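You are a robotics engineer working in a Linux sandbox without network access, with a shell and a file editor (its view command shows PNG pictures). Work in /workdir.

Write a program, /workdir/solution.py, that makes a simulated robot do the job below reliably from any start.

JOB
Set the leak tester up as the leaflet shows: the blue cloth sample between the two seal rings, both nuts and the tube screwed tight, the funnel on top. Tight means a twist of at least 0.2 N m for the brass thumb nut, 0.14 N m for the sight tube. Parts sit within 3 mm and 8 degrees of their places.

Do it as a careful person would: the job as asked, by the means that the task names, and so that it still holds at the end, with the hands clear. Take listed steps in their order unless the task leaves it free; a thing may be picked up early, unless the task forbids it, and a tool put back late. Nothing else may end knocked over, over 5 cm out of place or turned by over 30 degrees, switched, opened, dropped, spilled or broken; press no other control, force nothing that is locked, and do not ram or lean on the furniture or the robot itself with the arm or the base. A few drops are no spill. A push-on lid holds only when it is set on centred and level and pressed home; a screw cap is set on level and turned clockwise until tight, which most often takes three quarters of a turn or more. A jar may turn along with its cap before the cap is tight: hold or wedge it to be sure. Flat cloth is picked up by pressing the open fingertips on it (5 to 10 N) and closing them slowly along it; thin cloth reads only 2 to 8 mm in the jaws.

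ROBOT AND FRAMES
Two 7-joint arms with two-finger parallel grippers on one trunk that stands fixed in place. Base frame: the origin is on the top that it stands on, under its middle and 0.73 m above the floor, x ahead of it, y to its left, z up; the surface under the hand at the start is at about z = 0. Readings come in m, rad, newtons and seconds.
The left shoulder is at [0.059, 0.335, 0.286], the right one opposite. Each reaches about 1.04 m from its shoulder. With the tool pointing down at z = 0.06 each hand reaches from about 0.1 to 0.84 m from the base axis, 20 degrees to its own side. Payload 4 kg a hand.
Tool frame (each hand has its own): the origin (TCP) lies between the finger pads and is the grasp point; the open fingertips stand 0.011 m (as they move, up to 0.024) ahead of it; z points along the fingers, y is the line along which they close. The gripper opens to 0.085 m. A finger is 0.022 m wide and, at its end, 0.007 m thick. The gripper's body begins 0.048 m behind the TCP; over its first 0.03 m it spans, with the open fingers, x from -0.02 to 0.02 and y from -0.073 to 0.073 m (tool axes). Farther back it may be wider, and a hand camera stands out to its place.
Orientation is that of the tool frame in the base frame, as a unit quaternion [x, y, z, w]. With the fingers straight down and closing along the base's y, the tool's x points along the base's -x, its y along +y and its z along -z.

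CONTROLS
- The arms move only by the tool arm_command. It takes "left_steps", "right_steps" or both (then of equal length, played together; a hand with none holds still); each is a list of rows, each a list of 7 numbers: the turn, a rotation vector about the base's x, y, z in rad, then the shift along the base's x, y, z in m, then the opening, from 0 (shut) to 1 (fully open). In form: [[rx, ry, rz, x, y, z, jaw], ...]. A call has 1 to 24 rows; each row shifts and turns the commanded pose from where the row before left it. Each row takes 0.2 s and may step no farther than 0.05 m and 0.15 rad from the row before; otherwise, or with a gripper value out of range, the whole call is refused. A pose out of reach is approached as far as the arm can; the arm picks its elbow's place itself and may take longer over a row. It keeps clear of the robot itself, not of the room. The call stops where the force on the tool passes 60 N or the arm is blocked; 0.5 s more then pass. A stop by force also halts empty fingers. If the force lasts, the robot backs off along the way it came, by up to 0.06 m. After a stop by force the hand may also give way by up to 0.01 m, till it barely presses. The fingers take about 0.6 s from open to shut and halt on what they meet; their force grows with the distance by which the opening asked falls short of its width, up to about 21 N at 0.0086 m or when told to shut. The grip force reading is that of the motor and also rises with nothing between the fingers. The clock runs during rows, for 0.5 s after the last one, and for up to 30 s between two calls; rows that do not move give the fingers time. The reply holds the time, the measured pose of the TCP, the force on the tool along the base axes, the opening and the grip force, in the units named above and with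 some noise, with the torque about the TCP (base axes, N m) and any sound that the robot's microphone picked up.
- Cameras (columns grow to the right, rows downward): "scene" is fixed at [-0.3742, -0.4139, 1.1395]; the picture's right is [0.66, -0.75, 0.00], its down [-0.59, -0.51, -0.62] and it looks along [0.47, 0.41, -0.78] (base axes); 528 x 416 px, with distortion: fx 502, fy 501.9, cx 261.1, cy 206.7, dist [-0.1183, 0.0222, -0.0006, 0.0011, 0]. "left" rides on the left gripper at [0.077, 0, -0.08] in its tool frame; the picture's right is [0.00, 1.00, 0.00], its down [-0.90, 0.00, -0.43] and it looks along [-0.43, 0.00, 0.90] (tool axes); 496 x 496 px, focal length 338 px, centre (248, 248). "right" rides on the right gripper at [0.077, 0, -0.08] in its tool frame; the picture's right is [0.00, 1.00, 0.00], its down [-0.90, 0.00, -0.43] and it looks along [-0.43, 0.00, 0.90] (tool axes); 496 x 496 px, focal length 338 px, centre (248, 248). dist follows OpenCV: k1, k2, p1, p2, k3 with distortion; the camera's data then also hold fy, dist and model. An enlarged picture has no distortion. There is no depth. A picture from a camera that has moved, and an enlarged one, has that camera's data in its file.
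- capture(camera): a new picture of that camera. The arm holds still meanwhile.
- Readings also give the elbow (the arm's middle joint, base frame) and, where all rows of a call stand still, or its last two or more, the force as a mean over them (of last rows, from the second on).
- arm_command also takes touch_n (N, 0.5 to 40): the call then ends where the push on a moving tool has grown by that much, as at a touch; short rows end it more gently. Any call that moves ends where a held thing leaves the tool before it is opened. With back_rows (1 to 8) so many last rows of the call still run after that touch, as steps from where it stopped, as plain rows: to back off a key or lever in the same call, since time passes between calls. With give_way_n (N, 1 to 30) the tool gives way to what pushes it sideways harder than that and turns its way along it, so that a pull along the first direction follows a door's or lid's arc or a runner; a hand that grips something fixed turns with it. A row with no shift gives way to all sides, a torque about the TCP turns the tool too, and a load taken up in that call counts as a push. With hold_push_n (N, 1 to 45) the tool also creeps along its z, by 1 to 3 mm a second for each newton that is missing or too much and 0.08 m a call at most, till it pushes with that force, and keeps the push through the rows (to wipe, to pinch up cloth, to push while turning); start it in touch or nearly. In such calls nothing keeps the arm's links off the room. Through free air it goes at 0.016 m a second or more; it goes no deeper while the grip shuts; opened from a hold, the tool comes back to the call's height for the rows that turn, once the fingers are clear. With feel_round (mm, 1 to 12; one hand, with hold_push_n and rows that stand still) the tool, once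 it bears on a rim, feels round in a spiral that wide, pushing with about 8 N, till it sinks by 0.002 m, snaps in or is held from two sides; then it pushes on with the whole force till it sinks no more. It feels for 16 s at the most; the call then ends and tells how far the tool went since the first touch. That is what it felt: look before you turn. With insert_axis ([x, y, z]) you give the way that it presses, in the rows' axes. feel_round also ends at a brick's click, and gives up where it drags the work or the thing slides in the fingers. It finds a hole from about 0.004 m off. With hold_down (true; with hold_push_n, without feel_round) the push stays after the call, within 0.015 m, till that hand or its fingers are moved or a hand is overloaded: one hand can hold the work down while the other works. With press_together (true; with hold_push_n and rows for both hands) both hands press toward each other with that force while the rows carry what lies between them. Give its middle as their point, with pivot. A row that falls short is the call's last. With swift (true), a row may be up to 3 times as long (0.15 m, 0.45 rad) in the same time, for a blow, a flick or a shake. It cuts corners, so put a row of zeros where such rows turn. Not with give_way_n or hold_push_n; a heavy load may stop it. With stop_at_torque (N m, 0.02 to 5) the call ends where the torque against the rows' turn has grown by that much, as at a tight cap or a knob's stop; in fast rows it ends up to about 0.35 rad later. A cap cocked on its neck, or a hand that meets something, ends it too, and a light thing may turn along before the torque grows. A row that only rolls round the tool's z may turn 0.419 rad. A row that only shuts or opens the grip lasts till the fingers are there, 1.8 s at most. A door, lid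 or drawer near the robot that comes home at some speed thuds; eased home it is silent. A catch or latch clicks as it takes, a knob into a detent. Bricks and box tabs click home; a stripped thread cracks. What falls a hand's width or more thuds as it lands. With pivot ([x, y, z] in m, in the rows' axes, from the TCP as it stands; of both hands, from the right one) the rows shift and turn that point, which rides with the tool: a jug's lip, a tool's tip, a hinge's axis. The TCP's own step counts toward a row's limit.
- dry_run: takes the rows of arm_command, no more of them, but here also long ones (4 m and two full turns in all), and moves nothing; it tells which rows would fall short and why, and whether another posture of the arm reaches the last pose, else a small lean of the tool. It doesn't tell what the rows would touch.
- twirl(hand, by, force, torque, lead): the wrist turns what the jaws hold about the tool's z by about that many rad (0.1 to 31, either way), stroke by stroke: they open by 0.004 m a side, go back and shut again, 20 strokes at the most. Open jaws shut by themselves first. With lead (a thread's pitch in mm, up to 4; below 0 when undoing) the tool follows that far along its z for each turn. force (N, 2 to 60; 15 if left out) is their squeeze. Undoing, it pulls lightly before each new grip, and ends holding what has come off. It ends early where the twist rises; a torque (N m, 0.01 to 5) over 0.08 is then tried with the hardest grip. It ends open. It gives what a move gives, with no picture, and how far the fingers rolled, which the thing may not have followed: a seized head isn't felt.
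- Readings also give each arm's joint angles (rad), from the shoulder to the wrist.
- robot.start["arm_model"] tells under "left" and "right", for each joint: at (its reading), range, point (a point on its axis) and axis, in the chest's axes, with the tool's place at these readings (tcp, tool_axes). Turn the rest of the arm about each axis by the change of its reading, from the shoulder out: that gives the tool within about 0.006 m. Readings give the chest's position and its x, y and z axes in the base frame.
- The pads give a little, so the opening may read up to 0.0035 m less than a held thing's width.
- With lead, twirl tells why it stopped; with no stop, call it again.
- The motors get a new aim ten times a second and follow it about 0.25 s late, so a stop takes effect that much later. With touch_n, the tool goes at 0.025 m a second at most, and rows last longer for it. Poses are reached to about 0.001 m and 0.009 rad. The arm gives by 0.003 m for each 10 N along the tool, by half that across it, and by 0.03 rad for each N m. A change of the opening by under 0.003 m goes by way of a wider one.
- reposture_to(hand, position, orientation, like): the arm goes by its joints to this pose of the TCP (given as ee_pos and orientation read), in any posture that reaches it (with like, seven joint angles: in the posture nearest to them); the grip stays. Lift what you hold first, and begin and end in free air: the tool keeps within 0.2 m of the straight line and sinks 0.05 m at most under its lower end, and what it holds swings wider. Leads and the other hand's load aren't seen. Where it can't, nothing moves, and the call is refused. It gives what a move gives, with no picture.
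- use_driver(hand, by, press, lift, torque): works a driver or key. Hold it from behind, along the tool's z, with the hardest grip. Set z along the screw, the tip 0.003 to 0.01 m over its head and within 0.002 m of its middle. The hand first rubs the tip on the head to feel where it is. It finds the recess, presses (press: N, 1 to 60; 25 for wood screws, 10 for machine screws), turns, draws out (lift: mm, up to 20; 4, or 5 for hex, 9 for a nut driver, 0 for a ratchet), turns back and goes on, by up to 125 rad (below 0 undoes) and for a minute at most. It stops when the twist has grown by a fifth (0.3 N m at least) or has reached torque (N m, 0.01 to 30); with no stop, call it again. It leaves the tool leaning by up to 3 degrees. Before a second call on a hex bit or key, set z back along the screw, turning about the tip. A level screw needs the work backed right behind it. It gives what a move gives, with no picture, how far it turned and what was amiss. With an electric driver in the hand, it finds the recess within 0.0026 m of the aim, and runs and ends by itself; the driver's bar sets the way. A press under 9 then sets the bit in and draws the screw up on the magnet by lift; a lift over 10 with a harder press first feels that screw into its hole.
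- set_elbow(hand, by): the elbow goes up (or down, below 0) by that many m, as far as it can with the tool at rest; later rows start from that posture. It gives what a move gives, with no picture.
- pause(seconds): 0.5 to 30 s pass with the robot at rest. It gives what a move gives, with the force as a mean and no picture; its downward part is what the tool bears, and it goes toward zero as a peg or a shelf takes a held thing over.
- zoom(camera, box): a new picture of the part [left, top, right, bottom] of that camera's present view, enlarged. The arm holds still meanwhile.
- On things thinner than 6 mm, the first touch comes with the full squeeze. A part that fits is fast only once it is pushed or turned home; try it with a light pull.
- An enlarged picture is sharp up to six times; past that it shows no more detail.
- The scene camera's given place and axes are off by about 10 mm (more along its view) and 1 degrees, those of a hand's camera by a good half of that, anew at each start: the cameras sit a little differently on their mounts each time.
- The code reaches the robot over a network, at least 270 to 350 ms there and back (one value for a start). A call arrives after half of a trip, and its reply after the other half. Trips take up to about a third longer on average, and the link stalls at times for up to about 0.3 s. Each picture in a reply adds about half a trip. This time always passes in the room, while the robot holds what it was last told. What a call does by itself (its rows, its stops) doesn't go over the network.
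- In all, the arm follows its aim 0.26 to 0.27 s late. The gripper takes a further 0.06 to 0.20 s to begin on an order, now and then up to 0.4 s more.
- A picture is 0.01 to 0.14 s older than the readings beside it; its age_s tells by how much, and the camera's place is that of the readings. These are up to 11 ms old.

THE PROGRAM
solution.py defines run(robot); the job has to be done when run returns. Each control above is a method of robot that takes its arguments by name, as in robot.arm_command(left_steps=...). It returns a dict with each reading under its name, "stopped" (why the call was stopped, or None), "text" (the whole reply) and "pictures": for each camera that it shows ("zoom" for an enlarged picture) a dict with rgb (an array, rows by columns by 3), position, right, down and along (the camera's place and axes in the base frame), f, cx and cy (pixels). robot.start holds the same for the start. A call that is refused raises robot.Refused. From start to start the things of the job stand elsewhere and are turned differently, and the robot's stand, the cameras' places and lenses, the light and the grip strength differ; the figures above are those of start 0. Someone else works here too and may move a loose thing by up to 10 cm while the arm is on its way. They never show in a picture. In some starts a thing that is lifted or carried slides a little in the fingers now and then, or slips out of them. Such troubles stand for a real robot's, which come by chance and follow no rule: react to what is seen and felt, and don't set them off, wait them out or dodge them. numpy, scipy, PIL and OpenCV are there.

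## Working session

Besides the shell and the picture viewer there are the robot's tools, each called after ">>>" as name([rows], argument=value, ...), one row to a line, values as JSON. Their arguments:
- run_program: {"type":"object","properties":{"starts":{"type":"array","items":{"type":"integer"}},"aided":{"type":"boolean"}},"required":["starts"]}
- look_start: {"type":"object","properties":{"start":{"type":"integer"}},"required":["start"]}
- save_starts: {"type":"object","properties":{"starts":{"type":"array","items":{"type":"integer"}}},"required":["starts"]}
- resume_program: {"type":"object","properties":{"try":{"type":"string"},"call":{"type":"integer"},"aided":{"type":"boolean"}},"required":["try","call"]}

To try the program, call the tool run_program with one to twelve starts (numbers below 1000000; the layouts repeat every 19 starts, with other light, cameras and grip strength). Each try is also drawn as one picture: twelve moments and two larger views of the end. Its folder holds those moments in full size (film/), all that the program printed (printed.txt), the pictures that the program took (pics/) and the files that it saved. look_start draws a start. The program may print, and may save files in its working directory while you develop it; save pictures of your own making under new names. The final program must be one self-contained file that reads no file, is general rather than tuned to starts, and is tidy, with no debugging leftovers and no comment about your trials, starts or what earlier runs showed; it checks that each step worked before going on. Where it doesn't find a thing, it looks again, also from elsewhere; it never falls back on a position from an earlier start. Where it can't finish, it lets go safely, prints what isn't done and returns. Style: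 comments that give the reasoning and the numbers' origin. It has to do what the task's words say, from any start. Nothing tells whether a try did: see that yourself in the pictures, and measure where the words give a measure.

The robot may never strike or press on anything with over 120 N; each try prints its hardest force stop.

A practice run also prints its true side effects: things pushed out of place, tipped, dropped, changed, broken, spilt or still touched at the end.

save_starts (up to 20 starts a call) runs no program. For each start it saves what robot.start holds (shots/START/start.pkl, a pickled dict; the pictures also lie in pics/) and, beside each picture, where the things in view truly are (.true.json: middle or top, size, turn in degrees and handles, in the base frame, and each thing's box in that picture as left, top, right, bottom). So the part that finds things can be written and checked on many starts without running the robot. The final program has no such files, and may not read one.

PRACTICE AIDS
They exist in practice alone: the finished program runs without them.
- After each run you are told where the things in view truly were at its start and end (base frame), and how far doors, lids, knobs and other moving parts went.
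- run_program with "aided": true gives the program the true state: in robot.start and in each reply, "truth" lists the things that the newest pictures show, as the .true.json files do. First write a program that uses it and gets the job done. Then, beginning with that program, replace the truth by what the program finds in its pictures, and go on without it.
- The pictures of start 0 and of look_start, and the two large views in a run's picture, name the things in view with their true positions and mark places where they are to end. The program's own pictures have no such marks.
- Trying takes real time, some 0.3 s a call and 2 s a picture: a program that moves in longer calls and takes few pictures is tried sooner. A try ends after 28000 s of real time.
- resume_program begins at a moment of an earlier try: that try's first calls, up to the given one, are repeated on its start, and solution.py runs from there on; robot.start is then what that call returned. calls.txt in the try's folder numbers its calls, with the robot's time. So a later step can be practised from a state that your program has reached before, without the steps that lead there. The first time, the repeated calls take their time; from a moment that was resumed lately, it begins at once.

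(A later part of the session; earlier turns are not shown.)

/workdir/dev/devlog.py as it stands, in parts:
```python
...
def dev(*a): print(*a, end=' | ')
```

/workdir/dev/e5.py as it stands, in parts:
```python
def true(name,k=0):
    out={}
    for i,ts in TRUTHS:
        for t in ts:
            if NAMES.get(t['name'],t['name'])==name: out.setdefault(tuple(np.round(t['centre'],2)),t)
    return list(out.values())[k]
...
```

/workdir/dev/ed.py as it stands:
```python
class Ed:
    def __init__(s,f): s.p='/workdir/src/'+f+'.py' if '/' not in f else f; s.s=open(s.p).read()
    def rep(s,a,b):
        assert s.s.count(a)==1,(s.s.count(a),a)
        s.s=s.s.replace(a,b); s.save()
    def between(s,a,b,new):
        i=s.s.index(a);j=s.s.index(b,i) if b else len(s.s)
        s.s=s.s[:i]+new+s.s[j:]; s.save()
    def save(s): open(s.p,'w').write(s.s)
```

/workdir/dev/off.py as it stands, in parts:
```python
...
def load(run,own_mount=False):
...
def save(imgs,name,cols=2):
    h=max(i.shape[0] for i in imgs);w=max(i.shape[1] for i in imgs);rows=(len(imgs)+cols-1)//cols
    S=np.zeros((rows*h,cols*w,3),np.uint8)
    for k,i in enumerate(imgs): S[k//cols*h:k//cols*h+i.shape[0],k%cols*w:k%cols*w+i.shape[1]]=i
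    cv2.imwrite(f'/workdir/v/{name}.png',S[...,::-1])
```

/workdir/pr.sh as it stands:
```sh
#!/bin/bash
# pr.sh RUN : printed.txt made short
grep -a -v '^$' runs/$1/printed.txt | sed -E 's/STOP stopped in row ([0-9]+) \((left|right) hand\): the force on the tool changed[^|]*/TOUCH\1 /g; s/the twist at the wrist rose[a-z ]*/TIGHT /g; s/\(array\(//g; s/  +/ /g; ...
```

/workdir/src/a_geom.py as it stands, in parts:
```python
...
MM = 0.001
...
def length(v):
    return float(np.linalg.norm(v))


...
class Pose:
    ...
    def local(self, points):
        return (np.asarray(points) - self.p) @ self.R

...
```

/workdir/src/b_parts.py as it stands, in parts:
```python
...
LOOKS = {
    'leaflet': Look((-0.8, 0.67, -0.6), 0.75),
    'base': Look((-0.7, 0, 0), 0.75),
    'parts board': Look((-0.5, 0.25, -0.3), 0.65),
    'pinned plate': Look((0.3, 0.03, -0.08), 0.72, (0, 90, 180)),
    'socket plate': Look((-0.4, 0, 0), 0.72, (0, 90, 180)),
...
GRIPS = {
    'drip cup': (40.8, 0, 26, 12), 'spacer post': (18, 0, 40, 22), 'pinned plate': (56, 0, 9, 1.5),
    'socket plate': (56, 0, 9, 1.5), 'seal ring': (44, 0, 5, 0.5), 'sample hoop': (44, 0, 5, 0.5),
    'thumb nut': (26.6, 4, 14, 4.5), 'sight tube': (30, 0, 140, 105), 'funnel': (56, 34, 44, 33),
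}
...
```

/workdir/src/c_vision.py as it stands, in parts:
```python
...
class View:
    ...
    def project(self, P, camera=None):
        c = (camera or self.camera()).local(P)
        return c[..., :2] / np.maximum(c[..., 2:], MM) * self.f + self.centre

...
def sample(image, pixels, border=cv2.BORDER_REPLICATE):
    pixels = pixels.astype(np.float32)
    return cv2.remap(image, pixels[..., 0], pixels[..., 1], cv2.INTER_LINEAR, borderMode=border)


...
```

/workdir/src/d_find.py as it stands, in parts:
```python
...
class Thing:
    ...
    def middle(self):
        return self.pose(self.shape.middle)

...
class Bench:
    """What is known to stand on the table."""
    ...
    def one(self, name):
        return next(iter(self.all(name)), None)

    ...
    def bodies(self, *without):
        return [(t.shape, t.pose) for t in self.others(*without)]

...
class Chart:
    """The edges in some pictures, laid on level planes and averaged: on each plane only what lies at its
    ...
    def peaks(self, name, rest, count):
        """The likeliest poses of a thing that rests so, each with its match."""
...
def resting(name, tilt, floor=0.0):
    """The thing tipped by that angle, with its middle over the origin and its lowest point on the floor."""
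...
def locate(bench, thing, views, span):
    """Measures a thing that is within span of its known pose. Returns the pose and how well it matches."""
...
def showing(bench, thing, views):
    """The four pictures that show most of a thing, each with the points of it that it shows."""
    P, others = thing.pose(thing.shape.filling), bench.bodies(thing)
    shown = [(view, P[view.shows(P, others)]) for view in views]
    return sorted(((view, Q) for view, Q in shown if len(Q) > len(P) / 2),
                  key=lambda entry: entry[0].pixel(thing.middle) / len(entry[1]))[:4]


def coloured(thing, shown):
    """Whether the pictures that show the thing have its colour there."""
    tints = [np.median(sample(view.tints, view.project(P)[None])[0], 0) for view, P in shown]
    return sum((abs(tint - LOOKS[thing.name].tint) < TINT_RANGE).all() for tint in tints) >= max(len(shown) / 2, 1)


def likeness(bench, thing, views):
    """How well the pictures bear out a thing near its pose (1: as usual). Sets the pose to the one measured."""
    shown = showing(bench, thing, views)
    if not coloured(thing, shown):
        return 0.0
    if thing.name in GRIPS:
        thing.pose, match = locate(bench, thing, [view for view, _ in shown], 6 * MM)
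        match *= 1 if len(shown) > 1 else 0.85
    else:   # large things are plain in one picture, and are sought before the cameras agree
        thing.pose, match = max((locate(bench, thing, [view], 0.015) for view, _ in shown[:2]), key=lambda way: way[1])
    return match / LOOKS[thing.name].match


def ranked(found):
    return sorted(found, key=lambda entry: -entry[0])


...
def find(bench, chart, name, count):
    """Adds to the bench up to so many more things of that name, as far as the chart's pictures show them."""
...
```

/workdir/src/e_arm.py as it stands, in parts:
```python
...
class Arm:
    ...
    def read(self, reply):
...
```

```bash
cd /workdir; ./pr.sh 020_start116 | grep -a -E "no way|stops|WARY" | cut -c1-900; echo; ./pr.sh 020_start125 | grep -a -E "no way|stops|STOP|SHORT" | cut -c1-1000; echo;  ./pr.sh 020_start130 | grep -a -A2 -E "stops" | cut -c1-900; for s in 116 120 123 125 129 130 131; do echo $s $(grep -a -o "WARY [0-9]*" runs/020_start$s/printed.txt | tr '\n' ' '); done
```

```text
158 drip cup left cost 0.5 lean 0.0 | WARY 13 | found [-0.3 -0.4 0.] z 0.0 [0. -0. 1.] 0.8 | gap 40.8 [-0.2 0. -0.4] [-0.3 -0.3 0.6] | hold [0.4 0.2 0.3] 0.67 | tester [0.4 -0.1] -0.004 0.94 | press 15.3 [-1. 0.5 3.9] | seated [0.9 -0.4] 0.81 | 
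322 spacer post right relay cost 3.3 lean 0.3 | unwind [0. -0.1 1. 2. 0.1 1.3 0.9] [-1.1 -0. -0.1 1.9 -0. 1.3 1.] | WARY 36 | found [-0. 0.3 0.] z 0.0 [0. -0. 1.] 0.62 | gap 17.8 [0.5 0.1 0.1] [0.3 -0.2 -0.1] | spacer post: the right hand finds no way to [0.18 0.25 0.09]
spacer post: the right hand finds no way to [0.1 0.08 0.09]
spacer post: the right hand finds no way to [0.1 0.18 0.09]
spacer post: the right hand finds no way to [0.12 0.05 0.09]
711 seal ring left cost 0.8 lean 0.0 | WARY 22 | unwind [-0. -0.1 0.9 1.9 0.1 1.3 0.9] [-1.1 -0. -0. 1.9 -0. 1.3 1.] | found [-0.1 0.6 0.] z 16.0 [0. -0. 1.] 0.8 | gap 43.4 [-0.5 -0.1 -0.3] [0. 0.2 0.7] | hold [-0.5 0. 0.1] 0.69 | tester [0.1 0.6] -0.001 0.81 | press 63.9 [0.2 0.2 3.7] | seated [0.5 -0.6] 0.95 | 
1727 sight tube left cost 0.0 lean 0.0 | found [-0.3 0.1 -0.7] z 7.3 [-0. 0. 1.] 0.71 | gap 29.1 [-0.8 0.8 -0.1] [0.5 0.4 0.6] | hold [-0.2 -0.4 -0.1] 0.66 | tester [0.6 0.5] -0.000 0.71 | press 97.5 [0.3 0.2 3.7] | press 97.4 [-1.2 -0.5 4.6] | press 96.4 [0.2 -1.1 5.2] | sight tube: the sight tube stops 3 mm above its place
 fitted 12 tight 3 410 right hand finds no way to [0.18 0.25 0.09]; 416 right hand finds no way to [0.1 0.08 0.09]; 420 right hand finds no way to [0.1 0.18 0.09]; 424 right hand finds no way to [0.12 0.05 0.09]; 574 fingers are empty; 931 fingers are empty; 1793 sight tube stops 3 mm above its place

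find leaflet [] | find leaflet [] | unwind [2.1 -0.7 1.4 1.7 0.7 1.6 2.4] [0.3 0.2 0.4 1.7 -0.1 1.3 -3.1] | unwind [0.1 -0.1 1. 1.9 0.1 1.3 0.9] [-1.1 -0. -0. 1.9 0. 1.3 1.] | find leaflet [] | find base [[0.232, 0.086, 0.051]), 1.0, 0.75)] | unwind [-0.3 -0.2 -1. 2. -0.2 1.1 0.3] [0.7 -0.1 -0.2 2. -0.1 1. 0.1] | SHORT [-15. 10. -1.] clock: 145.5
left_mean forc | STOP stopped in row 4 (left hand): the force on the tool passed its limit at 60 N (the readings are from | SHORT [70. 246. 2.] clock: 147.4
434 spacer post right cost 0.7 lean 0.0 | found [0.5 -0.3 -0.5] z -0.5 [0. 0. 1.] 0.65 | gap 17.6 [0.3 0.2 0.1] [0. 0.6 0.7] | hold [-0.6 0.1 0.2] 0.79 | tester [0.6 0.3] 0.002 0.82 | press 83.0 [0.3 -1.9 4.9] | STOP stopped in row 2 (right hand): it sank and bears again, or is held from two sides; the commanded pos | press 14.2 [-0.8 0.1 2.6] | seated [-0.3 0.2] 0.96 | 
554 spacer post right cost 0.1 lean 0.0 | found [0.1 0. 0.] z 0.0 [0. -0. 1.] 0.73 | gap 18.1 [0.2 -0. 0.2] [0.1 0.5 0.9] | STOP stopped in row 10 (right hand): the held thing left the tool; the commanded pose is now the measured | spacer post: the fingers are empty
704 spacer post right cost 0.1 lean 0.0 | WARY 13 | found [0.1 -0. 0.] z 0.0 [-0. -0. 1.] 0.71 | gap 18.2 [0.1 -0.3 -0.2] [0. -0.3 0.7] | hold [-0. -0.2 0.2] 0.71 | tester [-0.2 -0.2] 0.001 0.92 | press 84.0 [-0.2 -1. 4.2] | STOP stopped in row 2 (right hand): it sank and bears again, or is held from two sides; the commanded pos | press 15.0 [-0.3 -1.4 3.1] | seated [0.5 0.6] 0.91 | 
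1064 thumb nut right cost 0.3 lean 0.0 | unwind [-2.1 0.8 -2. 1.9 0.7 1.6 -0.1] [-1.1 -0. -0.1 1.9 -0. 1.3 1.] | thumb nut: the right hand finds no way to [0.29 0.28 0.08]
 fitted 12 tight 3 580 fingers are empty; 1077 right hand finds no way to [0.29 0.28 0.08]

476 pinned plate right cost 0.3 lean 0.0 | found [-0.3 -0.2 0.] z 0.0 [0. -0. 1.] 0.86 | gap 55.6 [-0.1 0.1 0.] [-0.1 0.2 -0.4] | tester [-0.7 0.4] -0.003 0.78 | hold [0.3 -0.5 0.3] 0.77 | press 84.1 [-1.1 -1.6 2.7] | STOP stopped in row 2 (right hand): it sank and bears again, or is held from two sides; the commanded pos | press 60.9 [0.4 -0.1 3.1] | pinned plate: the pinned plate stops 6 mm above its place
tester [0.7 0.3] 0.002 0.76 | hold [0.2 0. -0.2] 0.38 | slid [0.4 0.1 0.4] -0.08 0.79 | press 55.5 [-1.1 -0.6 3.9] | seated [0.7 0.4] 0.81 | 
589 seal ring right cost 0.4 lean 0.0 | found [0.1 -0.6 0.] z 16.0 [0. -0. 1.] 0.76 | gap 43.3 [0.3 -0.9 0.1] [0.5 0.1 0.5] | hold [-1.5 -0.1 0.4] 0.66 | tester [0. -0.8] 0.001 0.76 | press 63.8 [-0.6 -1.8 4.9] | seated [0.6 1.] 0.91 | 
--
1710 sight tube right cost 0.0 lean 0.0 | found [0.2 -0.7 0.] z 8.0 [0. -0. 1.] 0.69 | gap 30.1 [0.6 -0.4 -0.5] [-0.9 -1.1 1.8] | hold [0.6 -0.2 -0.1] 0.67 | tester [-0.9 -0.4] 0.004 0.63 | press 99.4 [-0.2 -0.6 3.5] | press 99.1 [-0.8 1. 4.] | press 97.7 [0.9 0.7 4.] | sight tube: the sight tube stops 4 mm above its place
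hold [-0.5 -0.4 0.1] 0.66 | tester [0.1 0.2] -0.000 0.62 | press 97.7 [-0.3 -1.5 4.6] | press 97.5 [-1.8 1.4 4.4] | press 95.7 [0.5 0.7 2.8] | twirl 92.1/89.5 13.0 6 | twirl 87.9/87.0 TIGHT 7.9 5 | seated [-0.9 0.5] 0.77 | 
1951 funnel right cost 0.0 lean 0.0 | found [-0.1 -0.5 0.] z 12.0 [0. -0. 1.] 0.85 | gap 55.0 [0.4 -0.3 -0.5] [-0.2 -0.4 1.] | STOP stopped in row 15 (right hand): the held thing left the tool; the commanded pose is now the measured | funnel: the fingers are empty
--
 fitted 12 tight 3 541 pinned plate stops 6 mm above its place; 1786 sight tube stops 4 mm above its place; 1984 fingers are empty
116 WARY 13 WARY 36 WARY 22
120 WARY 36 WARY 22 WARY 36 WARY 21 WARY 32 WARY 21 WARY 33 WARY 18 WARY 30 WARY 21 WARY 36 WARY 21
123 WARY 34 WARY 16 WARY 30 WARY 19
125 WARY 6 WARY 5 WARY 22 WARY 13 WARY 27 WARY 13 WARY 31 WARY 19
129 WARY 12 WARY 34 WARY 22 WARY 8 WARY 7 WARY 35 WARY 22
130 WARY 27 WARY 34 WARY 15 WARY 34 WARY 17
131 WARY 15 WARY 37 WARY 10 WARY 8 WARY 19 WARY 8
```

```bash
cd /workdir; cat dev/off.py | head -60; python3 - <<'EOF'
import pickle
L,_=pickle.load(open('/workdir/runs/020_start131/log.pkl','rb'))
import itertools
i=0
for k,g in itertools.groupby(L,key=lambda l:l['tag']):
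    n=len(list(g));print(i,k,n,end='; ');i+=n
EOF
echo; ./pr.sh 020_start125 | head -1 | cut -c1-2500; sed -n 1,60p runs/020_start125/calls.txt | cut -c1-200
```

```text
# offline helpers: exec the src modules, load logs
import pickle,glob,sys,os,time,json
for f in ['a_geom','b_parts','c_vision','d_find']:
    if os.path.exists(f'/workdir/src/{f}.py'): exec(compile(open(f'/workdir/src/{f}.py').read(),f'src/{f}.py','exec'))
NAMES={'tester base':'base','brass thumb nut':'thumb nut','tester leaflet':'leaflet'}
np.set_printoptions(precision=2,suppress=True,linewidth=170)
def load(run,own_mount=False):
    LOG,TR=pickle.load(open(f'{run}/log.pkl','rb'))[:2]
    mounts={'left':np.zeros(6),'right':np.zeros(6)};out=[]
    for i,l in enumerate(LOG):
        p=dict(l['picture']);p['rgb']=cv2.imdecode(p['rgb'],1)
        v=View(p,Pose(*l['pose']),l['gap'],l['mount'].copy() if own_mount else mounts[l['side']])
        v.tag=l['tag'];v.side=l['side'];v.i=i;v.tool=Pose(*l['pose']);v.gap=l['gap'];v.logged=l['mount']
        v.truth=[t for k,ts in TR if k==i for t in ts]
        out.append(v)
    things={}
    for k,ts in TR:
        for t in ts: things.setdefault((NAMES.get(t['name'],t['name']),tuple(np.round(t['centre'],2))),t)
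    return out,[(k[0],t) for k,t in things.items()]
def tpose(name,t):
    return level(*t['centre'][:2],t['foot_top_z'][0],np.radians(t['yaw']))
def draw(view,bodies,pose,scale=2,img=None,col=(255,0,0),others=(),spacing=5):
    if img is None: img=cv2.resize(view.rgb,None,fx=scale,fy=scale,interpolation=cv2.INTER_CUBIC)
    P,px,n=outline(view,bodies,pose,others,spacing)
    for p in px: cv2.circle(img,tuple(int(round(c)) for c in (p+.5)*scale-.5),1 if scale>1 else 0,col,-1)
    return img
def save(imgs,name,cols=2):
    h=max(i.shape[0] for i in imgs);w=max(i.shape[1] for i in imgs);rows=(len(imgs)+cols-1)//cols
    S=np.zeros((rows*h,cols*w,3),np.uint8)
    for k,i in enumerate(imgs): S[k//cols*h:k//cols*h+i.shape[0],k%cols*w:k%cols*w+i.shape[1]]=i
    cv2.imwrite(f'/workdir/v/{name}.png',S[...,::-1])
0 start 2; 2 survey 5; 7 calib 8; 15 survey2 7; 22 pick drip cup 2; 24 place drip cup 2; 26 pick spacer post 2; 28 place spacer post 2; 30 pick spacer post 2; 32 place spacer post 2; 34 pick pinned plate 2; 36 place pinned plate 3; 39 pick seal ring 2; 41 seek 8; 49 pick seal ring 2; 51 seek 8; 59 pick seal ring 2; 61 place seal ring 2; 63 pick sample hoop 2; 65 place sample hoop 2; 67 pick seal ring 2; 69 place seal ring 1; 70 seek 8; 78 pick seal ring 2; 80 place seal ring 2; 82 pick socket plate 2; 84 place socket plate 1; 85 seek 8; 93 pick socket plate 2; 95 place socket plate 1; 96 pick socket plate 2; 98 place socket plate 1; 99 pick socket plate 2; 101 place socket plate 3; 104 seek 2; 106 pick thumb nut 2; 108 place thumb nut 2; 110 pick thumb nut 2; 112 place thumb nut 2; 114 tighten 2; 116 place thumb nut 2; 118 pick thumb nut 2; 120 place thumb nut 3; 123 pick thumb nut 2; 125 place thumb nut 3; 128 pick thumb nut 2; 130 place thumb nut 3; 133 pick thumb nut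 2; 135 place thumb nut 3; 138 pick thumb nut 2; 140 seek 8; 148 pick thumb nut 2; 150 place thumb nut 1; 151 pick thumb nut 2; 153 place thumb nut 1; 154 pick thumb nut 2; 156 place thumb nut 2; 
find leaflet [] | find leaflet [] | unwind [2.1 -0.7 1.4 1.7 0.7 1.6 2.4] [0.3 0.2 0.4 1.7 -0.1 1.3 -3.1] | unwind [0.1 -0.1 1. 1.9 0.1 1.3 0.9] [-1.1 -0. -0. 1.9 0. 1.3 1.] | find leaflet [] | find base [[0.232, 0.086, 0.051]), 1.0, 0.75)] | unwind [-0.3 -0.2 -1. 2. -0.2 1.1 0.3] [0.7 -0.1 -0.2 2. -0.1 1. 0.1] | SHORT [-15. 10. -1.] clock: 145.5
1 4.2 s dry_run
2 9.9 s arm_command
3 11.2 s arm_command
4 11.5 s capture
5 12.0 s dry_run
6 14.1 s arm_command
7 14.4 s capture
8 36.0 s reposture_to
9 36.4 s dry_run
10 42.1 s arm_command
11 44.5 s arm_command
12 44.9 s capture
13 45.4 s dry_run
14 48.7 s arm_command
15 49.0 s capture
16 49.6 s dry_run
17 54.5 s arm_command
18 54.8 s dry_run
19 57.3 s arm_command
20 57.6 s capture
21 58.2 s dry_run
22 61.4 s arm_command
23 61.8 s capture
24 62.3 s dry_run
25 66.4 s arm_command
26 70.9 s reposture_to
27 71.2 s dry_run
28 76.5 s arm_command
29 76.9 s capture
30 77.4 s dry_run
31 80.7 s arm_command
32 81.0 s capture
33 81.6 s dry_run
34 84.8 s arm_command
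35 85.2 s capture
36 96.7 s dry_run
37 100.0 s arm_command
38 100.4 s dry_run
39 106.0 s arm_command
40 107.1 s arm_command
41 107.4 s capture
42 108.0 s dry_run
43 111.2 s arm_command
44 111.6 s capture
45 112.2 s dry_run
46 116.8 s arm_command
47 117.2 s dry_run
48 122.9 s arm_command
49 124.0 s arm_command
50 124.3 s capture
51 128.0 s reposture_to
52 128.4 s dry_run
53 131.6 s arm_command
54 132.0 s capture
55 132.5 s dry_run
56 135.8 s arm_command
57 136.1 s capture
58 136.7 s dry_run
59 139.9 s arm_command
60 140.3 s capture
```

```bash
cd /workdir; cat > /tmp/s1.py <<'EOF'
exec(open('/workdir/dev/off.py').read())
V,_=load('/workdir/runs/020_start131',True)
save([cv2.resize(V[i].rgb,(400,400)) for i in (81,84,85,86,101,102,103,104)],'a',4)
V,_=load('/workdir/runs/020_start125',True)
print([(v.i,v.tag,v.side,v.tool.p.round(2)) for v in V[:24]])
save([cv2.resize(V[i].rgb,(300,300)) for i in range(20)],'b',5)
EOF
python3 /tmp/s1.py; ./pr.sh 020_start125 | sed -n 2,12p | cut -c1-1500 | grep -a -v "^[a-z]*_" | head -8
```

```text
[(0, 'start', 'left', array([0.46, 0.04, 0.38])), (1, 'start', 'right', array([ 0.43, -0.33,  0.31])), (2, 'survey', 'left', array([0.28, 0.17, 0.33])), (3, 'survey', 'left', array([0.27, 0.16, 0.33])), (4, 'survey', 'right', array([ 0.33, -0.33,  0.33])), (5, 'survey', 'right', array([ 0.27, -0.15,  0.33])), (6, 'survey', 'right', array([ 0.3 , -0.09,  0.31])), (7, 'survey', 'right', array([ 0.4 , -0.29,  0.31])), (8, 'survey', 'left', array([0.32, 0.12, 0.31])), (9, 'survey', 'left', array([0.4 , 0.33, 0.31])), (10, 'survey', 'left', array([0.32, 0.55, 0.31])), (11, 'survey', 'right', array([ 0.22, -0.03,  0.31])), (12, 'survey', 'right', array([ 0.37, -0.2 ,  0.31])), (13, 'survey', 'left', array([0.24, 0.05, 0.31])), (14, 'survey', 'left',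 array([0.38, 0.24, 0.31])), (15, 'survey', 'left', array([0.37, 0.46, 0.31])), (16, 'survey', 'left', array([0.23, 0.55, 0.31])), (17, 'survey', 'right', array([0.41, 0.03, 0.31])), (18, 'survey', 'right', array([ 0.36, -0.38,  0.31])), (19, 'calib', 'left', array([0.22, 0.15, 0.23])), (20, 'calib', 'left', array([ 0.23, -0.01,  0.29])), (21, 'calib', 'left', array([0.31, 0.07, 0.23])), (22, 'calib', 'left', array([0.18, 0.12, 0.23])), (23, 'calib', 'right', array([0.19, 0.05, 0.23]))]
291 drip cup left relay cost 3.0 lean 0.3 | unwind [-0. -0.2 1. 1.9 0.1 1.3 -0.2] [-1.2 -0.1 -0. 1.9 -0. 1.3 0.] | found [0. 0.3 1.] z 1.0 [-0. -0.01 1.] 0.79 | gap 40.1 [-0.2 -0.5 0.7] [-0.4 0.2 0.6] | hold [-0.6 -0. 0.3] 0.74 | press 0.8 [0. 0.5 3.3] | 
376 drip cup right cost 0.3 lean 0.0 | unwind [0. -0.1 0.9 2. 0.1 1.3 0.9] [-1.1 -0. -0.1 1.9 -0. 1.3 1.] | found [-0. -0.1 0.] z 0.0 [-0. -0. 1.] 0.76 | gap 41.0 [0.2 0.1 0.1] [-0.1 0.7 0.4] | hold [0.4 -0.1 0.1] 0.67 | tester [-0.1 0.1] -0.002 0.82 | press 15.2 [-0.5 -0.4 3.2] | seated [-0. 0.2] 0.82 | 
434 spacer post right cost 0.7 lean 0.0 | found [0.5 -0.3 -0.5] z -0.5 [0. 0. 1.] 0.65 | gap 17.6 [0.3 0.2 0.1] [0. 0.6 0.7] | hold [-0.6 0.1 0.2] 0.79 | tester [0.6 0.3] 0.002 0.82 | press 83.0 [0.3 -1.9 4.9] | STOP stopped in row 2 (right hand): it sank and bears again, or is held from two sides; the commanded pos | press 14.2 [-0.8 0.1 2.6] | seated [-0.3 0.2] 0.96 | 
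```

View /workdir/v/a.png

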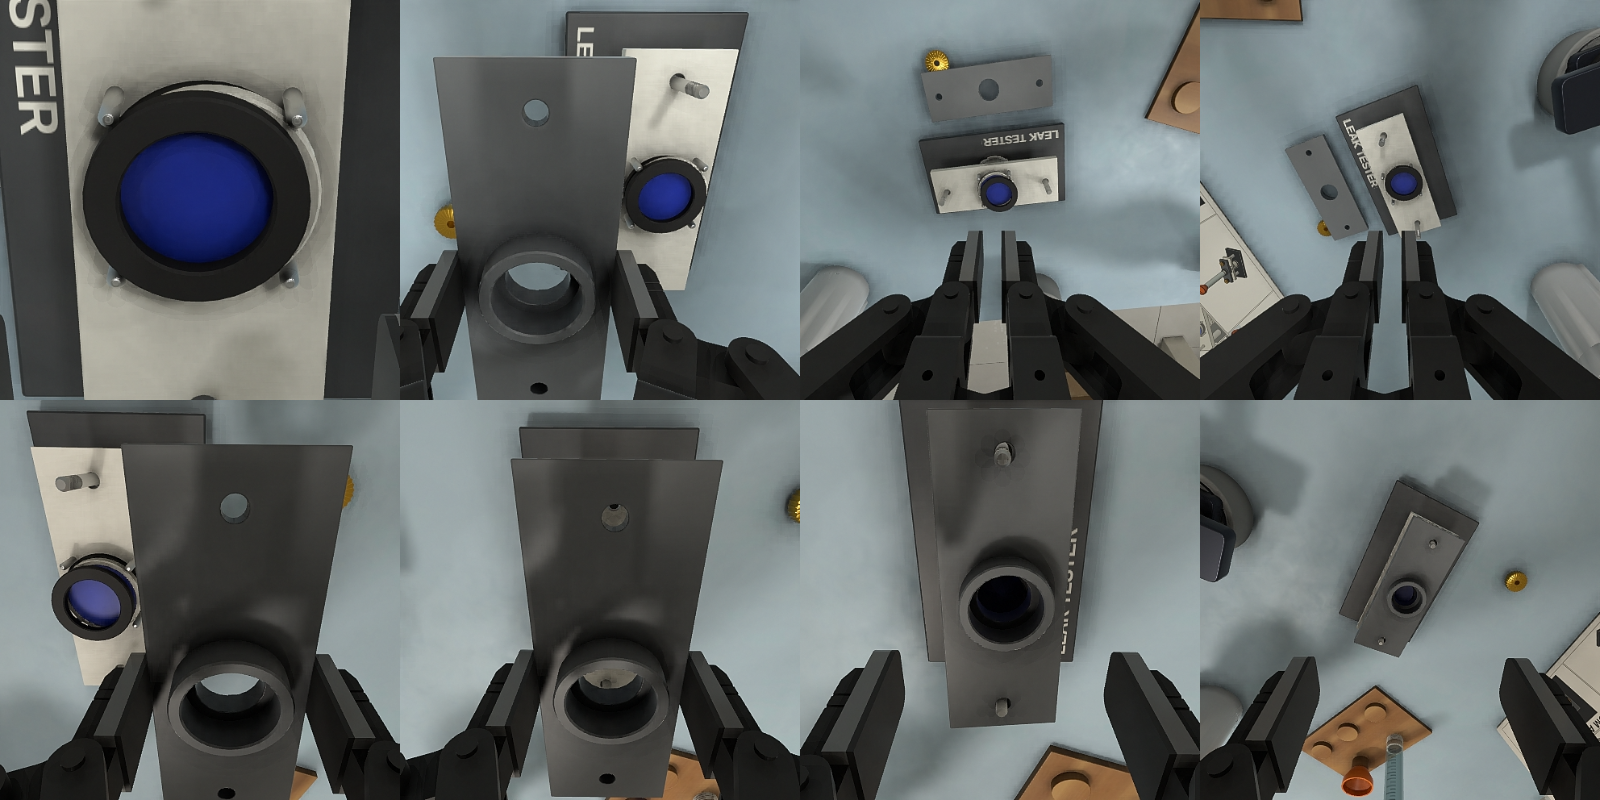

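View /workdir/v/b.png

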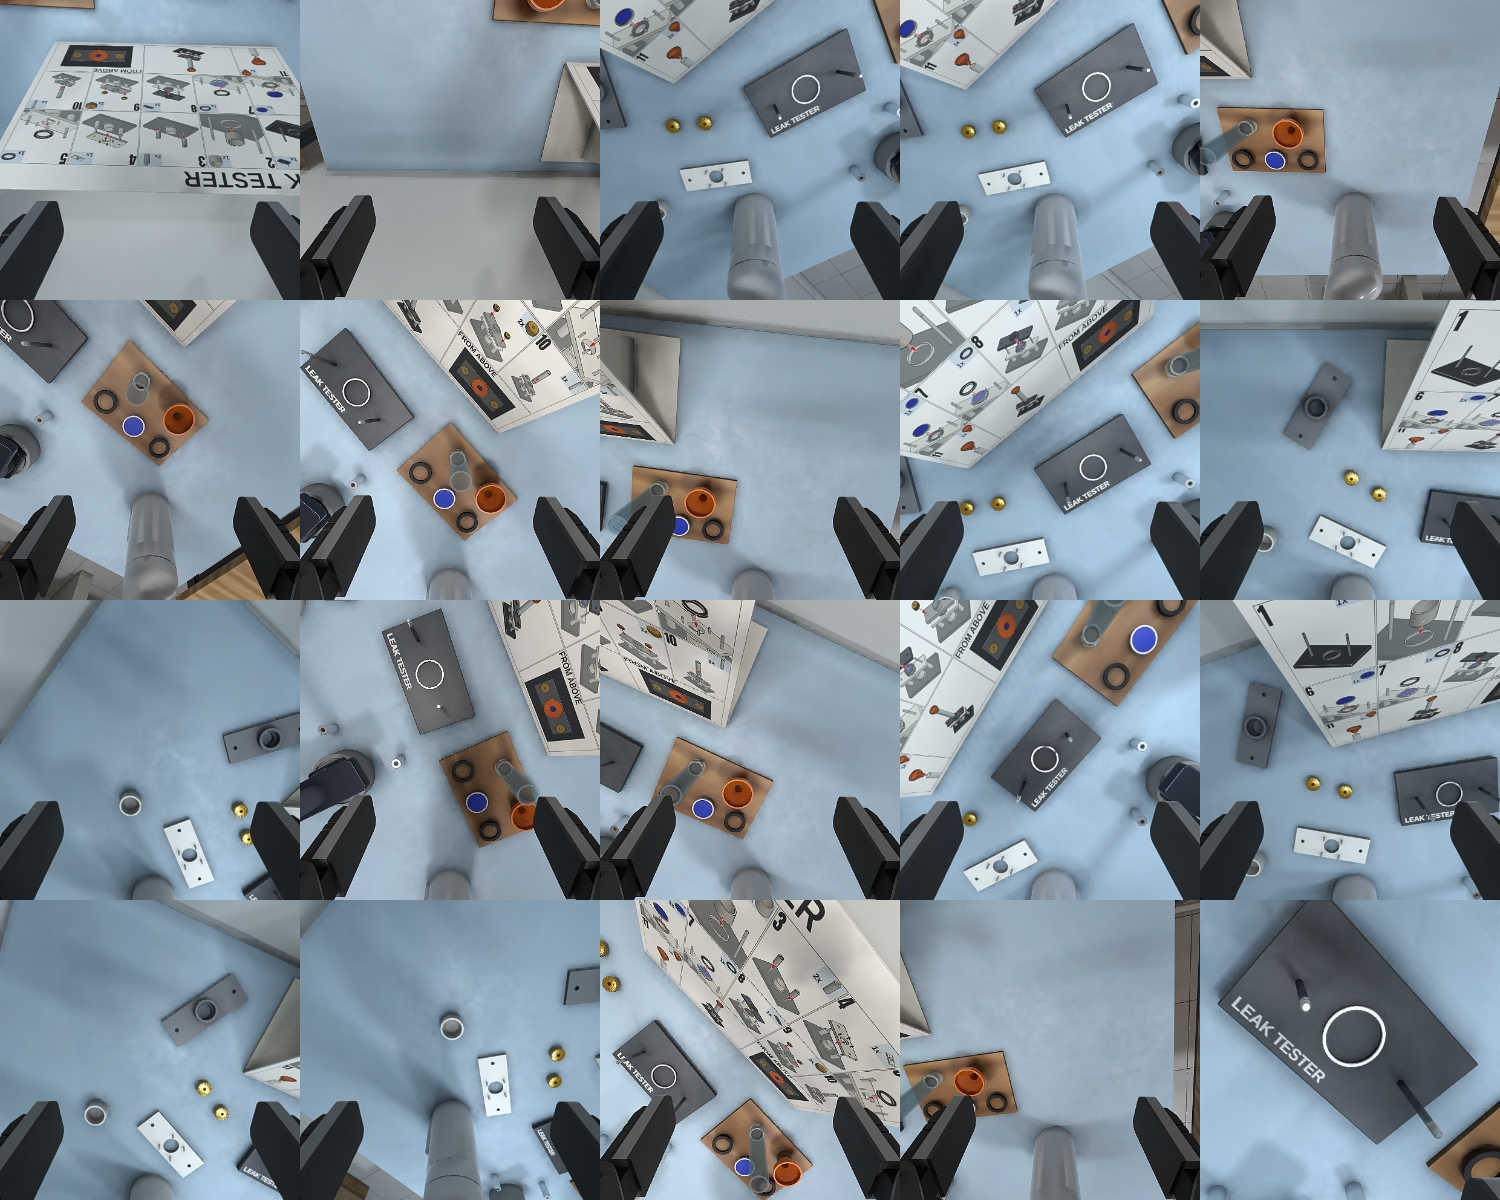

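```bash
cd /workdir; grep -a -o "find leaflet[^|]*" runs/020_start125/printed.txt; cat > /tmp/s2.py <<'EOF'
exec(open('/workdir/dev/off.py').read())
V,_=load('/workdir/runs/020_start125',True)
for n in (2,4,6,11,19):
    b=Bench([(0,0),(.059,.335),(.059,-.335)])
    vs=V[:n];ch=Chart(vs,b.bodies())
    print('views',n)
    for m,t in ch.peaks('leaflet',resting('leaflet',0),5)[:3]:
        sh=showing(b,t,vs);p0=t.pose
        tints=[np.median(sample(v.tints,v.project(P)[None])[0],0).round(2) for v,P in sh]
        print('  %.2f'%m,t.middle.round(3),'%.0f'%np.degrees(t.pose.yaw),[v.i for v,_ in sh],tints,coloured(t,sh),[round(locate(b,t,[v],.015)[1],2) for v,_ in sh])
EOF
OMP_NUM_THREADS=1 python3 /tmp/s2.py; cat dev/k3.py | head -30
```

```text
find leaflet [] 
find leaflet [] 
find leaflet [] 
find leaflet [(array([0.452, 0.059, 0.135]), 0.5, 0.93)] 
views 2
  0.60 [0.44 0.07 0.14] -92 [0] [array([-0.76,  0.61, -0.51], dtype=float32)] True [np.float64(0.51)]
  0.41 [ 0.33 -0.17  0.14] 89 [0] [array([-0.79,  0.61, -0.5 ], dtype=float32)] True [np.float64(0.34)]
  0.40 [0.5  0.09 0.14] -92 [0] [array([-0.22, -0.05,  0.01], dtype=float32)] False [np.float64(0.19)]
views 4
  0.58 [0.44 0.07 0.14] -92 [0] [array([-0.76,  0.61, -0.51], dtype=float32)] True [np.float64(0.51)]
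  0.41 [ 0.33 -0.17  0.14] 89 [0] [array([-0.79,  0.61, -0.5 ], dtype=float32)] True [np.float64(0.34)]
  0.39 [0.57 0.22 0.14] 87 [0] [array([-0.1 , -0.04,  0.01], dtype=float32)] False [np.float64(0.73)]
views 6
  0.53 [0.44 0.07 0.14] -92 [0] [array([-0.76,  0.61, -0.51], dtype=float32)] True [np.float64(0.51)]
  0.39 [0.57 0.22 0.14] 87 [0] [array([-0.1 , -0.04,  0.01], dtype=float32)] False [np.float64(0.73)]
  0.39 [ 0.33 -0.17  0.14] 89 [0] [array([-0.79,  0.61, -0.5 ], dtype=float32)] True [np.float64(0.34)]
views 11
  0.48 [0.45 0.06 0.14] -90 [8, 6, 0, 7] [array([-0.86,  0.47, -0.18], dtype=float32), array([-0.81,  0.68, -0.59], dtype=float32), array([-1.23, -0.07,  0.07], dtype=float32), array([-0.79,  0.32, -0.12], dtype=float32)] False [np.float64(0.55), np.float64(0.82), np.float64(0.48), np.float64(0.87)]
  0.38 [0.57 0.22 0.14] 87 [0] [array([-0.1 , -0.04,  0.01], dtype=float32)] False [np.float64(0.73)]
  0.36 [0.57 0.15 0.14] 89 [0] [array([ 0.06, -0.04,  0.01], dtype=float32)] False [np.float64(0.74)]
views 19
  0.47 [0.45 0.06 0.14] -90 [17, 8, 6, 13] [array([-0.88,  0.52, -0.26], dtype=float32), array([-0.86,  0.47, -0.18], dtype=float32), array([-0.81,  0.68, -0.59], dtype=float32), array([-0.79,  0.6 , -0.51], dtype=float32)] True [np.float64(0.69), np.float64(0.55), np.float64(0.82), np.float64(0.63)]
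  0.32 [0.53 0.4  0.14] 89 [9, 10, 15] [array([-0.2 , -0.1 ,  0.05], dtype=float32), array([-0.21, -0.1 ,  0.04], dtype=float32), array([-0.19, -0.1 ,  0.05], dtype=float32)] False [np.float64(0.32), np.float64(0.63), np.float64(0.31)]
  0.32 [0.57 0.12 0.14] 87 [0] [array([-0.07, -0.05,  0.01], dtype=float32)] False [np.float64(0.77)]
exec(open('/workdir/dev/f3.py').read().split("if __name__=='__main__':\n  for run in sys.argv[2:]")[0])
for s in range(19):
    st=pickle.load(open(f'shots/{s}/start.pkl','rb'));vs=[]
    for side in('left','right'):
        vs.append(View(st['pictures'][side],Pose(st[side+'_ee_pos'],Rotation.from_quat(st[side+'_orientation']).as_matrix()),.085,np.zeros(6)))
    things=[(NAMES.get(t['name'],t['name']),t) for c in('scene','left','right') for t in json.load(open(f'shots/{s}/pics/000_{c}.true.json'))['things']]
    bench=Bench([(0,0),(.06,.33),(.06,-.33)]);find(bench,Chart(vs,bench.bodies()),'leaflet',1);print(s,report(bench,'leaflet',things),end='; ')
ims=[]
for run,name in (('34','sight tube'),):
    views,things=load(f'/workdir/runs/011_start{run}')
    m={v.side:v.logged for v in views}
    for v in views: v.mount=m[v.side]
    vs=[v for v in views if v.tag!='calib']
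    bench=Bench([(0,0),(.06,.33),(.06,-.33)])
    bench.things+=[Thing(n,truth_pose(n,t)) for n,t in things if n=='leaflet']
    chart=Chart(vs,bench.bodies())
    bench.things+=[Thing(n,truth_pose(n,t)) for n,t in things if n not in('leaflet',name)]
    find(bench,chart,name,1);th=bench.one(name)
    print([(t.dev,t.pose.p*1e3) for s,t in bench.dev if s>.5],[t for n,t in things if n==name],bench.floors(th))
    for v in vs:
        if v.shows(th.pose(th.shape.filling)).mean()>.8:
            im=draw(v,[(th.shape,Pose())],th.pose,3,spacing=4)
            c=(v.project(th.middle)*3).astype(int).clip(240,496*3-240);ims.append(im[c[1]-240:c[1]+240,c[0]-240:c[0]+240])
save(ims[:4],'a',4)
```

```bash
cd /workdir; ls runs/020_start131 | head -20; ls -d runs/01[1-9]_* runs/020_* | while read r; do [ -f $r/log.pkl ] && echo -n "${r#runs/} "; done; echo; cat dev/k1.py | head -40; cat runs/0{14,16,18,20}_*/printed.txt | grep -a -o "press [0-9.]* \[[^|]*| seated" | awk '{z=$2; n=split("15 55 64 69 74 79 212",a," "); for(i=1;i<=n;i++) if((z-a[i])^2<6.5) printf "%.1f\n", z-a[i]}' | sort -n | uniq -c | awk '{printf "%s:%s ",$2,$1}'
```

```text
calls.txt
film
film.png
log.pkl
pics
printed.txt
solution.py
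011_start20 011_start22 011_start23 011_start24 011_start25 011_start26 011_start27 011_start29 011_start30 011_start32 011_start34 011_start36 012_start1 012_start13 012_start2 012_start4 012_start5 012_start7 013_start38 013_start39 013_start42 013_start45 013_start47 013_start51 014_start41 014_start43 014_start46 014_start48 014_start52 014_start58 014_start61 015_start11 015_start12 015_start16 015_start17 015_start2 015_start58 016_start0 016_start1 016_start12 016_start14 016_start18 016_start3 018_start1 018_start12 018_start3 018_start5 019_start1 019_start17 020_start116 020_start120 020_start123 020_start125 020_start129 020_start130 020_start131 
exec(open('/workdir/dev/f3.py').read().split("if __name__=='__main__':\n  for run in sys.argv[2:]")[0])
for run in sys.argv[1:]:
    views,things=load(f'/workdir/runs/011_start{run}')
    tb=[truth_pose(n,t) for n,t in things if n=='base'][0]
    vs=[v for v in views if v.tag in('start','survey')]
    bench=Bench([(0,0),(.06,.33),(.06,-.33)]);out=[];T0=time.time()
    for name,n in (('leaflet',2),('leaflet',3),('base',9)):
        if bench.one(name): continue
        chart=Chart(vs[:n],bench.bodies())
        find(bench,chart,name,1);out.append(report(bench,name,things))
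    for side in('left','right'):
        vv=[v for v in views if v.side==side and v.tag!='survey2']
        fit=calibrate(bench,vv)
        out+=[((bench.one('base').pose.p-tb.p)*1e3)[:2].round(1),round(fit,2)]
    print(run,*out);out=[]
    chart=Chart([v for v in views if v.tag!='calib'],[(t.shape,t.pose) for t in bench.things if t.name in('leaflet','column')])
    for name in list(LOOKS)[2:]:
        find(bench,chart,name,2 if name in('seal ring','thumb nut','spacer post') else 1)
        out.append(report(bench,name,things))
    print('  ',*out,'%.0fs'%(time.time()-T0),flush=True)
-1.6:1 -1.4:1 -1.1:1 -1.0:1 -0.9:3 -0.8:1 -0.7:4 -0.6:4 -0.5:5 -0.4:8 -0.3:11 -0.2:12 -0.1:13 0.0:21 0.1:18 0.2:23 0.3:17 0.4:14 0.5:12 0.6:8 0.7:7 0.8:2 0.9:1 1.0:3 1.1:2 1.2:3 1.3:1 1.5:1 2.4:1 
```

```bash
cd /workdir; cat > /tmp/e6.py <<'EOF'
exec(open('dev/ed.py').read())
d=Ed('d_find')
d.between("    shown = showing(bench, thing, views)\n    if not coloured","def ranked(",'''    shown, match = showing(bench, thing, views), 0.0
    if thing.name not in GRIPS:     # large things are plain in one picture, and are sought before the cameras agree
        for view, (pose, score) in [(view, locate(bench, thing, [view], 0.02)) for view, _ in shown]:
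            seen = Thing(thing.name, pose)
            if score > match and coloured(seen, showing(bench, thing, [view]) and [(view, pose(seen.shape.filling))]):
                thing.pose, match = pose, score
    elif coloured(thing, shown):
        thing.pose, match = locate(bench, thing, [view for view, _ in shown], 6 * MM)
        match *= 1 if len(shown) > 1 else 0.85
    return match / LOOKS[thing.name].match


''')
d.rep("""        for view, (pose, score) in [(view, locate(bench, thing, [view], 0.02)) for view, _ in shown]:
            seen = Thing(thing.name, pose)
            if score > match and coloured(seen, showing(bench, thing, [view]) and [(view, pose(seen.shape.filling))]):
                thing.pose, match = pose, score
""","""        for pose, score, view, P in [(*locate(bench, thing, [view], 0.02), view, thing.pose.local(P)) for view, P in shown]:
            if score > match and coloured(thing, [(view, pose(P))]):
                thing.pose, match = pose, score
""")
EOF
python3 /tmp/e6.py; cat > dev/k4.py <<'EOF'
# leaflet and base in the survey pictures of logged runs
exec(open('/workdir/dev/off.py').read())
for run in sys.argv[1:]:
    V,_=load('/workdir/runs/'+run);vs=[v for v in V if v.tag in('start','survey')]
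    st=pickle.load(open(f"/workdir/shots/{int(run.split('start')[1])%19}/start.pkl",'rb'))
    tr={t['name']:t for c in('scene','left','right') for t in json.load(open(f"/workdir/shots/{int(run.split('start')[1])%19}/pics/000_{c}.true.json"))['things']}
    b=Bench([(0,0),(.06,.33),(.06,-.33)]);o=[];t0=time.time()
    for name,n in (('leaflet',2),('leaflet',4),('leaflet',11),('base',len(vs)),('parts board',len(vs))):
        if b.one(name): continue
        find(b,Chart(vs[:n],[(t.shape,t.pose) for t in b.things if t.name in('leaflet','column')]),name,1)
        T=tr.get({'leaflet':'tester leaflet','base':'tester base'}.get(name,name));t=b.one(name)
        wrong=[round(m,2) for m,u in b.dev if T and length((u.middle-T['centre'])[:2])>.05]
        o.append('%s/%d %s wrong %s'%(name[:4],min(n,len(vs)),'-' if not t else '%.2f err %s'%(t.dev[0],T and round(length((t.middle-T['centre'])[:2])*1e3)),max(wrong,default=0)))
    print(run,' | '.join(o),'%.0fs'%(time.time()-t0),flush=True)
EOF
R=$(ls -d runs/01[1-8]_* runs/020_* | sed 's/runs\///' | grep -v "^012\|^015\|^017"); echo $R | wc -w; A=$(echo $R | tr ' ' '\n' | awk 'NR%2'); B=$(echo $R | tr ' ' '\n' | awk 'NR%2==0'); (OMP_NUM_THREADS=1 timeout 560 python3 dev/k4.py $A > /tmp/k4a 2>&1 & OMP_NUM_THREADS=1 timeout 560 python3 dev/k4.py $B > /tmp/k4b 2>&1; wait); sort /tmp/k4a /tmp/k4b
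```

```text
47
        ~~~~^^^^^^^^^^^^^^^^^^^^^^
        ~~~~^^^^^^^^^^^^^^^^^^^^^^
    V,_=load('/workdir/runs/'+run);vs=[v for v in V if v.tag in('start','survey')]
    V,_=load('/workdir/runs/'+run);vs=[v for v in V if v.tag in('start','survey')]
  File "/workdir/dev/k4.py", line 4, in <module>
  File "/workdir/dev/k4.py", line 4, in <module>
  File "<string>", line 8, in load
  File "<string>", line 8, in load
011_start20 leaf/2 1.15 err 24 wrong 0.0 | base/7 0.99 err 9 wrong 0.38 | part/7 1.01 err 3 wrong 0 13s
011_start22 leaf/2 1.10 err 21 wrong 0.0 | base/7 1.14 err 0 wrong 0.35 | part/7 1.10 err 3 wrong 0 11s
011_start23 leaf/2 1.22 err 14 wrong 0.0 | base/7 1.03 err 3 wrong 0 | part/7 1.17 err 3 wrong 0 10s
011_start24 leaf/2 1.18 err 22 wrong 0.0 | base/7 1.14 err 5 wrong 0.43 | part/7 1.17 err 4 wrong 0 11s
011_start25 leaf/2 1.15 err 26 wrong 0.0 | base/7 1.08 err 7 wrong 0 | part/7 1.26 err 7 wrong 0 10s
011_start26 leaf/2 0.93 err 10 wrong 0.55 | base/6 1.12 err 13 wrong 0 | part/6 1.05 err 10 wrong 0 9s
011_start27 leaf/2 1.16 err 19 wrong 0.0 | base/7 1.02 err 8 wrong 0 | part/7 1.00 err 12 wrong 0 8s
011_start29 leaf/2 1.21 err 19 wrong 0.0 | base/7 1.15 err 2 wrong 0.42 | part/7 1.17 err 2 wrong 0 10s
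011_start30 leaf/2 0.89 err 26 wrong 0.0 | base/7 0.96 err 8 wrong 0.45 | part/7 1.03 err 9 wrong 0 10s
011_start32 leaf/2 1.21 err 27 wrong 0.0 | base/7 0.99 err 6 wrong 0 | part/7 1.04 err 1 wrong 0 10s
011_start34 leaf/2 1.21 err 20 wrong 0.0 | base/7 1.13 err 12 wrong 0 | part/7 1.07 err 4 wrong 0 10s
011_start36 leaf/2 1.16 err 22 wrong 0.0 | base/7 1.12 err 7 wrong 0 | part/7 1.20 err 3 wrong 0 11s
013_start38 leaf/2 1.23 err 20 wrong 0.0 | base/7 1.15 err 5 wrong 0 | part/7 1.06 err 1 wrong 0 11s
013_start39 leaf/2 1.22 err 13 wrong 0.0 | base/7 1.11 err 8 wrong 0 | part/7 1.04 err 10 wrong 0 9s
013_start42 leaf/2 1.18 err 31 wrong 0 | base/7 0.93 err 6 wrong 0 | part/7 1.01 err 13 wrong 0 9s
013_start45 leaf/2 0.92 err 19 wrong 0.57 | base/6 1.08 err 4 wrong 0 | part/6 1.21 err 4 wrong 0 10s
013_start47 leaf/2 1.13 err 30 wrong 0.0 | base/7 1.04 err 10 wrong 0 | part/7 1.05 err 6 wrong 0 10s
013_start51 leaf/2 0.87 err 22 wrong 0.0 | base/7 1.12 err 3 wrong 0.46 | part/7 1.13 err 5 wrong 0 11s
014_start41 leaf/2 1.13 err 16 wrong 0.0 | base/7 1.05 err 5 wrong 0 | part/7 1.04 err 10 wrong 0 9s
FileNotFoundError: [Errno 2] No such file or directory: '/workdir/runs/014_start40/log.pkl'
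FileNotFoundError: [Errno 2] No such file or directory: '/workdir/runs/014_start44/log.pkl'
Traceback (most recent call last):
Traceback (most recent call last):
```

```bash
cd /workdir; R=$(ls runs/01[468]_*/log.pkl runs/020_*/log.pkl | sed 's/runs\///; s/\/log.pkl//'); A=$(echo $R | tr ' ' '\n' | awk 'NR%2'); B=$(echo $R | tr ' ' '\n' | awk 'NR%2==0'); (OMP_NUM_THREADS=1 timeout 560 python3 dev/k4.py $A > /tmp/k4a 2>&1 & OMP_NUM_THREADS=1 timeout 560 python3 dev/k4.py $B > /tmp/k4b 2>&1; wait); sort /tmp/k4a /tmp/k4b
```

```text
014_start41 leaf/2 1.13 err 16 wrong 0.0 | base/7 1.05 err 5 wrong 0 | part/7 1.04 err 10 wrong 0 12s
014_start43 leaf/2 1.20 err 13 wrong 0.0 | base/7 1.12 err 4 wrong 0 | part/7 1.12 err 5 wrong 0 12s
014_start46 leaf/2 1.19 err 23 wrong 0.0 | base/7 1.06 err 5 wrong 0.43 | part/7 1.02 err 3 wrong 0 11s
014_start48 leaf/2 1.23 err 31 wrong 0.0 | base/7 1.15 err 2 wrong 0.49 | part/7 1.13 err 1 wrong 0 12s
014_start52 leaf/2 0.99 err 11 wrong 0.0 | base/7 1.10 err 9 wrong 0 | part/7 1.06 err 2 wrong 0 9s
014_start58 leaf/2 1.17 err 23 wrong 0.0 | base/7 1.07 err 6 wrong 0.39 | part/7 1.00 err 8 wrong 0 10s
014_start61 leaf/2 1.22 err 16 wrong 0.0 | base/7 1.05 err 6 wrong 0 | part/7 1.12 err 3 wrong 0 12s
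016_start0 leaf/2 1.16 err 20 wrong 0.0 | base/7 1.14 err 5 wrong 0 | part/7 1.05 err 4 wrong 0 11s
016_start1 leaf/2 1.18 err 16 wrong 0.0 | base/7 1.06 err 10 wrong 0.4 | part/7 1.04 err 8 wrong 0 10s
016_start12 leaf/2 1.21 err 21 wrong 0.0 | base/7 1.11 err 3 wrong 0 | part/7 1.04 err 8 wrong 0 11s
016_start14 leaf/2 1.06 err 23 wrong 0.0 | base/7 1.08 err 5 wrong 0 | part/7 1.08 err 7 wrong 0 11s
016_start18 leaf/2 1.21 err 30 wrong 0.0 | base/7 1.12 err 15 wrong 0 | part/7 1.07 err 7 wrong 0 12s
016_start3 leaf/2 1.06 err 13 wrong 0.0 | base/7 1.08 err 5 wrong 0 | part/7 0.99 err 6 wrong 0 12s
018_start1 leaf/2 1.18 err 16 wrong 0.0 | base/7 1.04 err 10 wrong 0.41 | part/7 1.07 err 8 wrong 0 12s
018_start12 leaf/2 1.21 err 21 wrong 0.0 | base/7 1.11 err 2 wrong 0 | part/7 1.02 err 8 wrong 0 11s
018_start3 leaf/2 1.06 err 13 wrong 0.0 | base/7 1.09 err 5 wrong 0 | part/7 1.01 err 7 wrong 0 12s
018_start5 leaf/2 1.08 err 20 wrong 0.0 | base/7 0.99 err 14 wrong 0 | part/7 1.09 err 5 wrong 0 11s
020_start116 leaf/2 1.19 err 14 wrong 0.0 | base/7 1.15 err 3 wrong 0 | part/7 1.12 err 10 wrong 0 11s
020_start120 leaf/2 1.19 err 20 wrong 0.0 | base/7 1.08 err 3 wrong 0 | part/7 1.15 err 8 wrong 0 12s
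020_start123 leaf/2 1.19 err 22 wrong 0.0 | base/7 1.06 err 5 wrong 0 | part/7 1.08 err 7 wrong 0 11s
020_start125 leaf/2 - wrong 0.45 | leaf/4 - wrong 0.45 | leaf/11 1.16 err 19 wrong 0.0 | base/19 0.94 err 4 wrong 0 | part/19 1.07 err 3 wrong 0 30s
020_start129 leaf/2 1.22 err 27 wrong 0.0 | base/7 1.01 err 3 wrong 0 | part/7 1.09 err 9 wrong 0 11s
020_start130 leaf/2 1.22 err 19 wrong 0.0 | base/7 1.03 err 6 wrong 0 | part/7 0.99 err 8 wrong 0 12s
020_start131 leaf/2 0.86 err 21 wrong 0.0 | base/7 0.90 err 7 wrong 0 | part/7 1.03 err 6 wrong 0 10s
```

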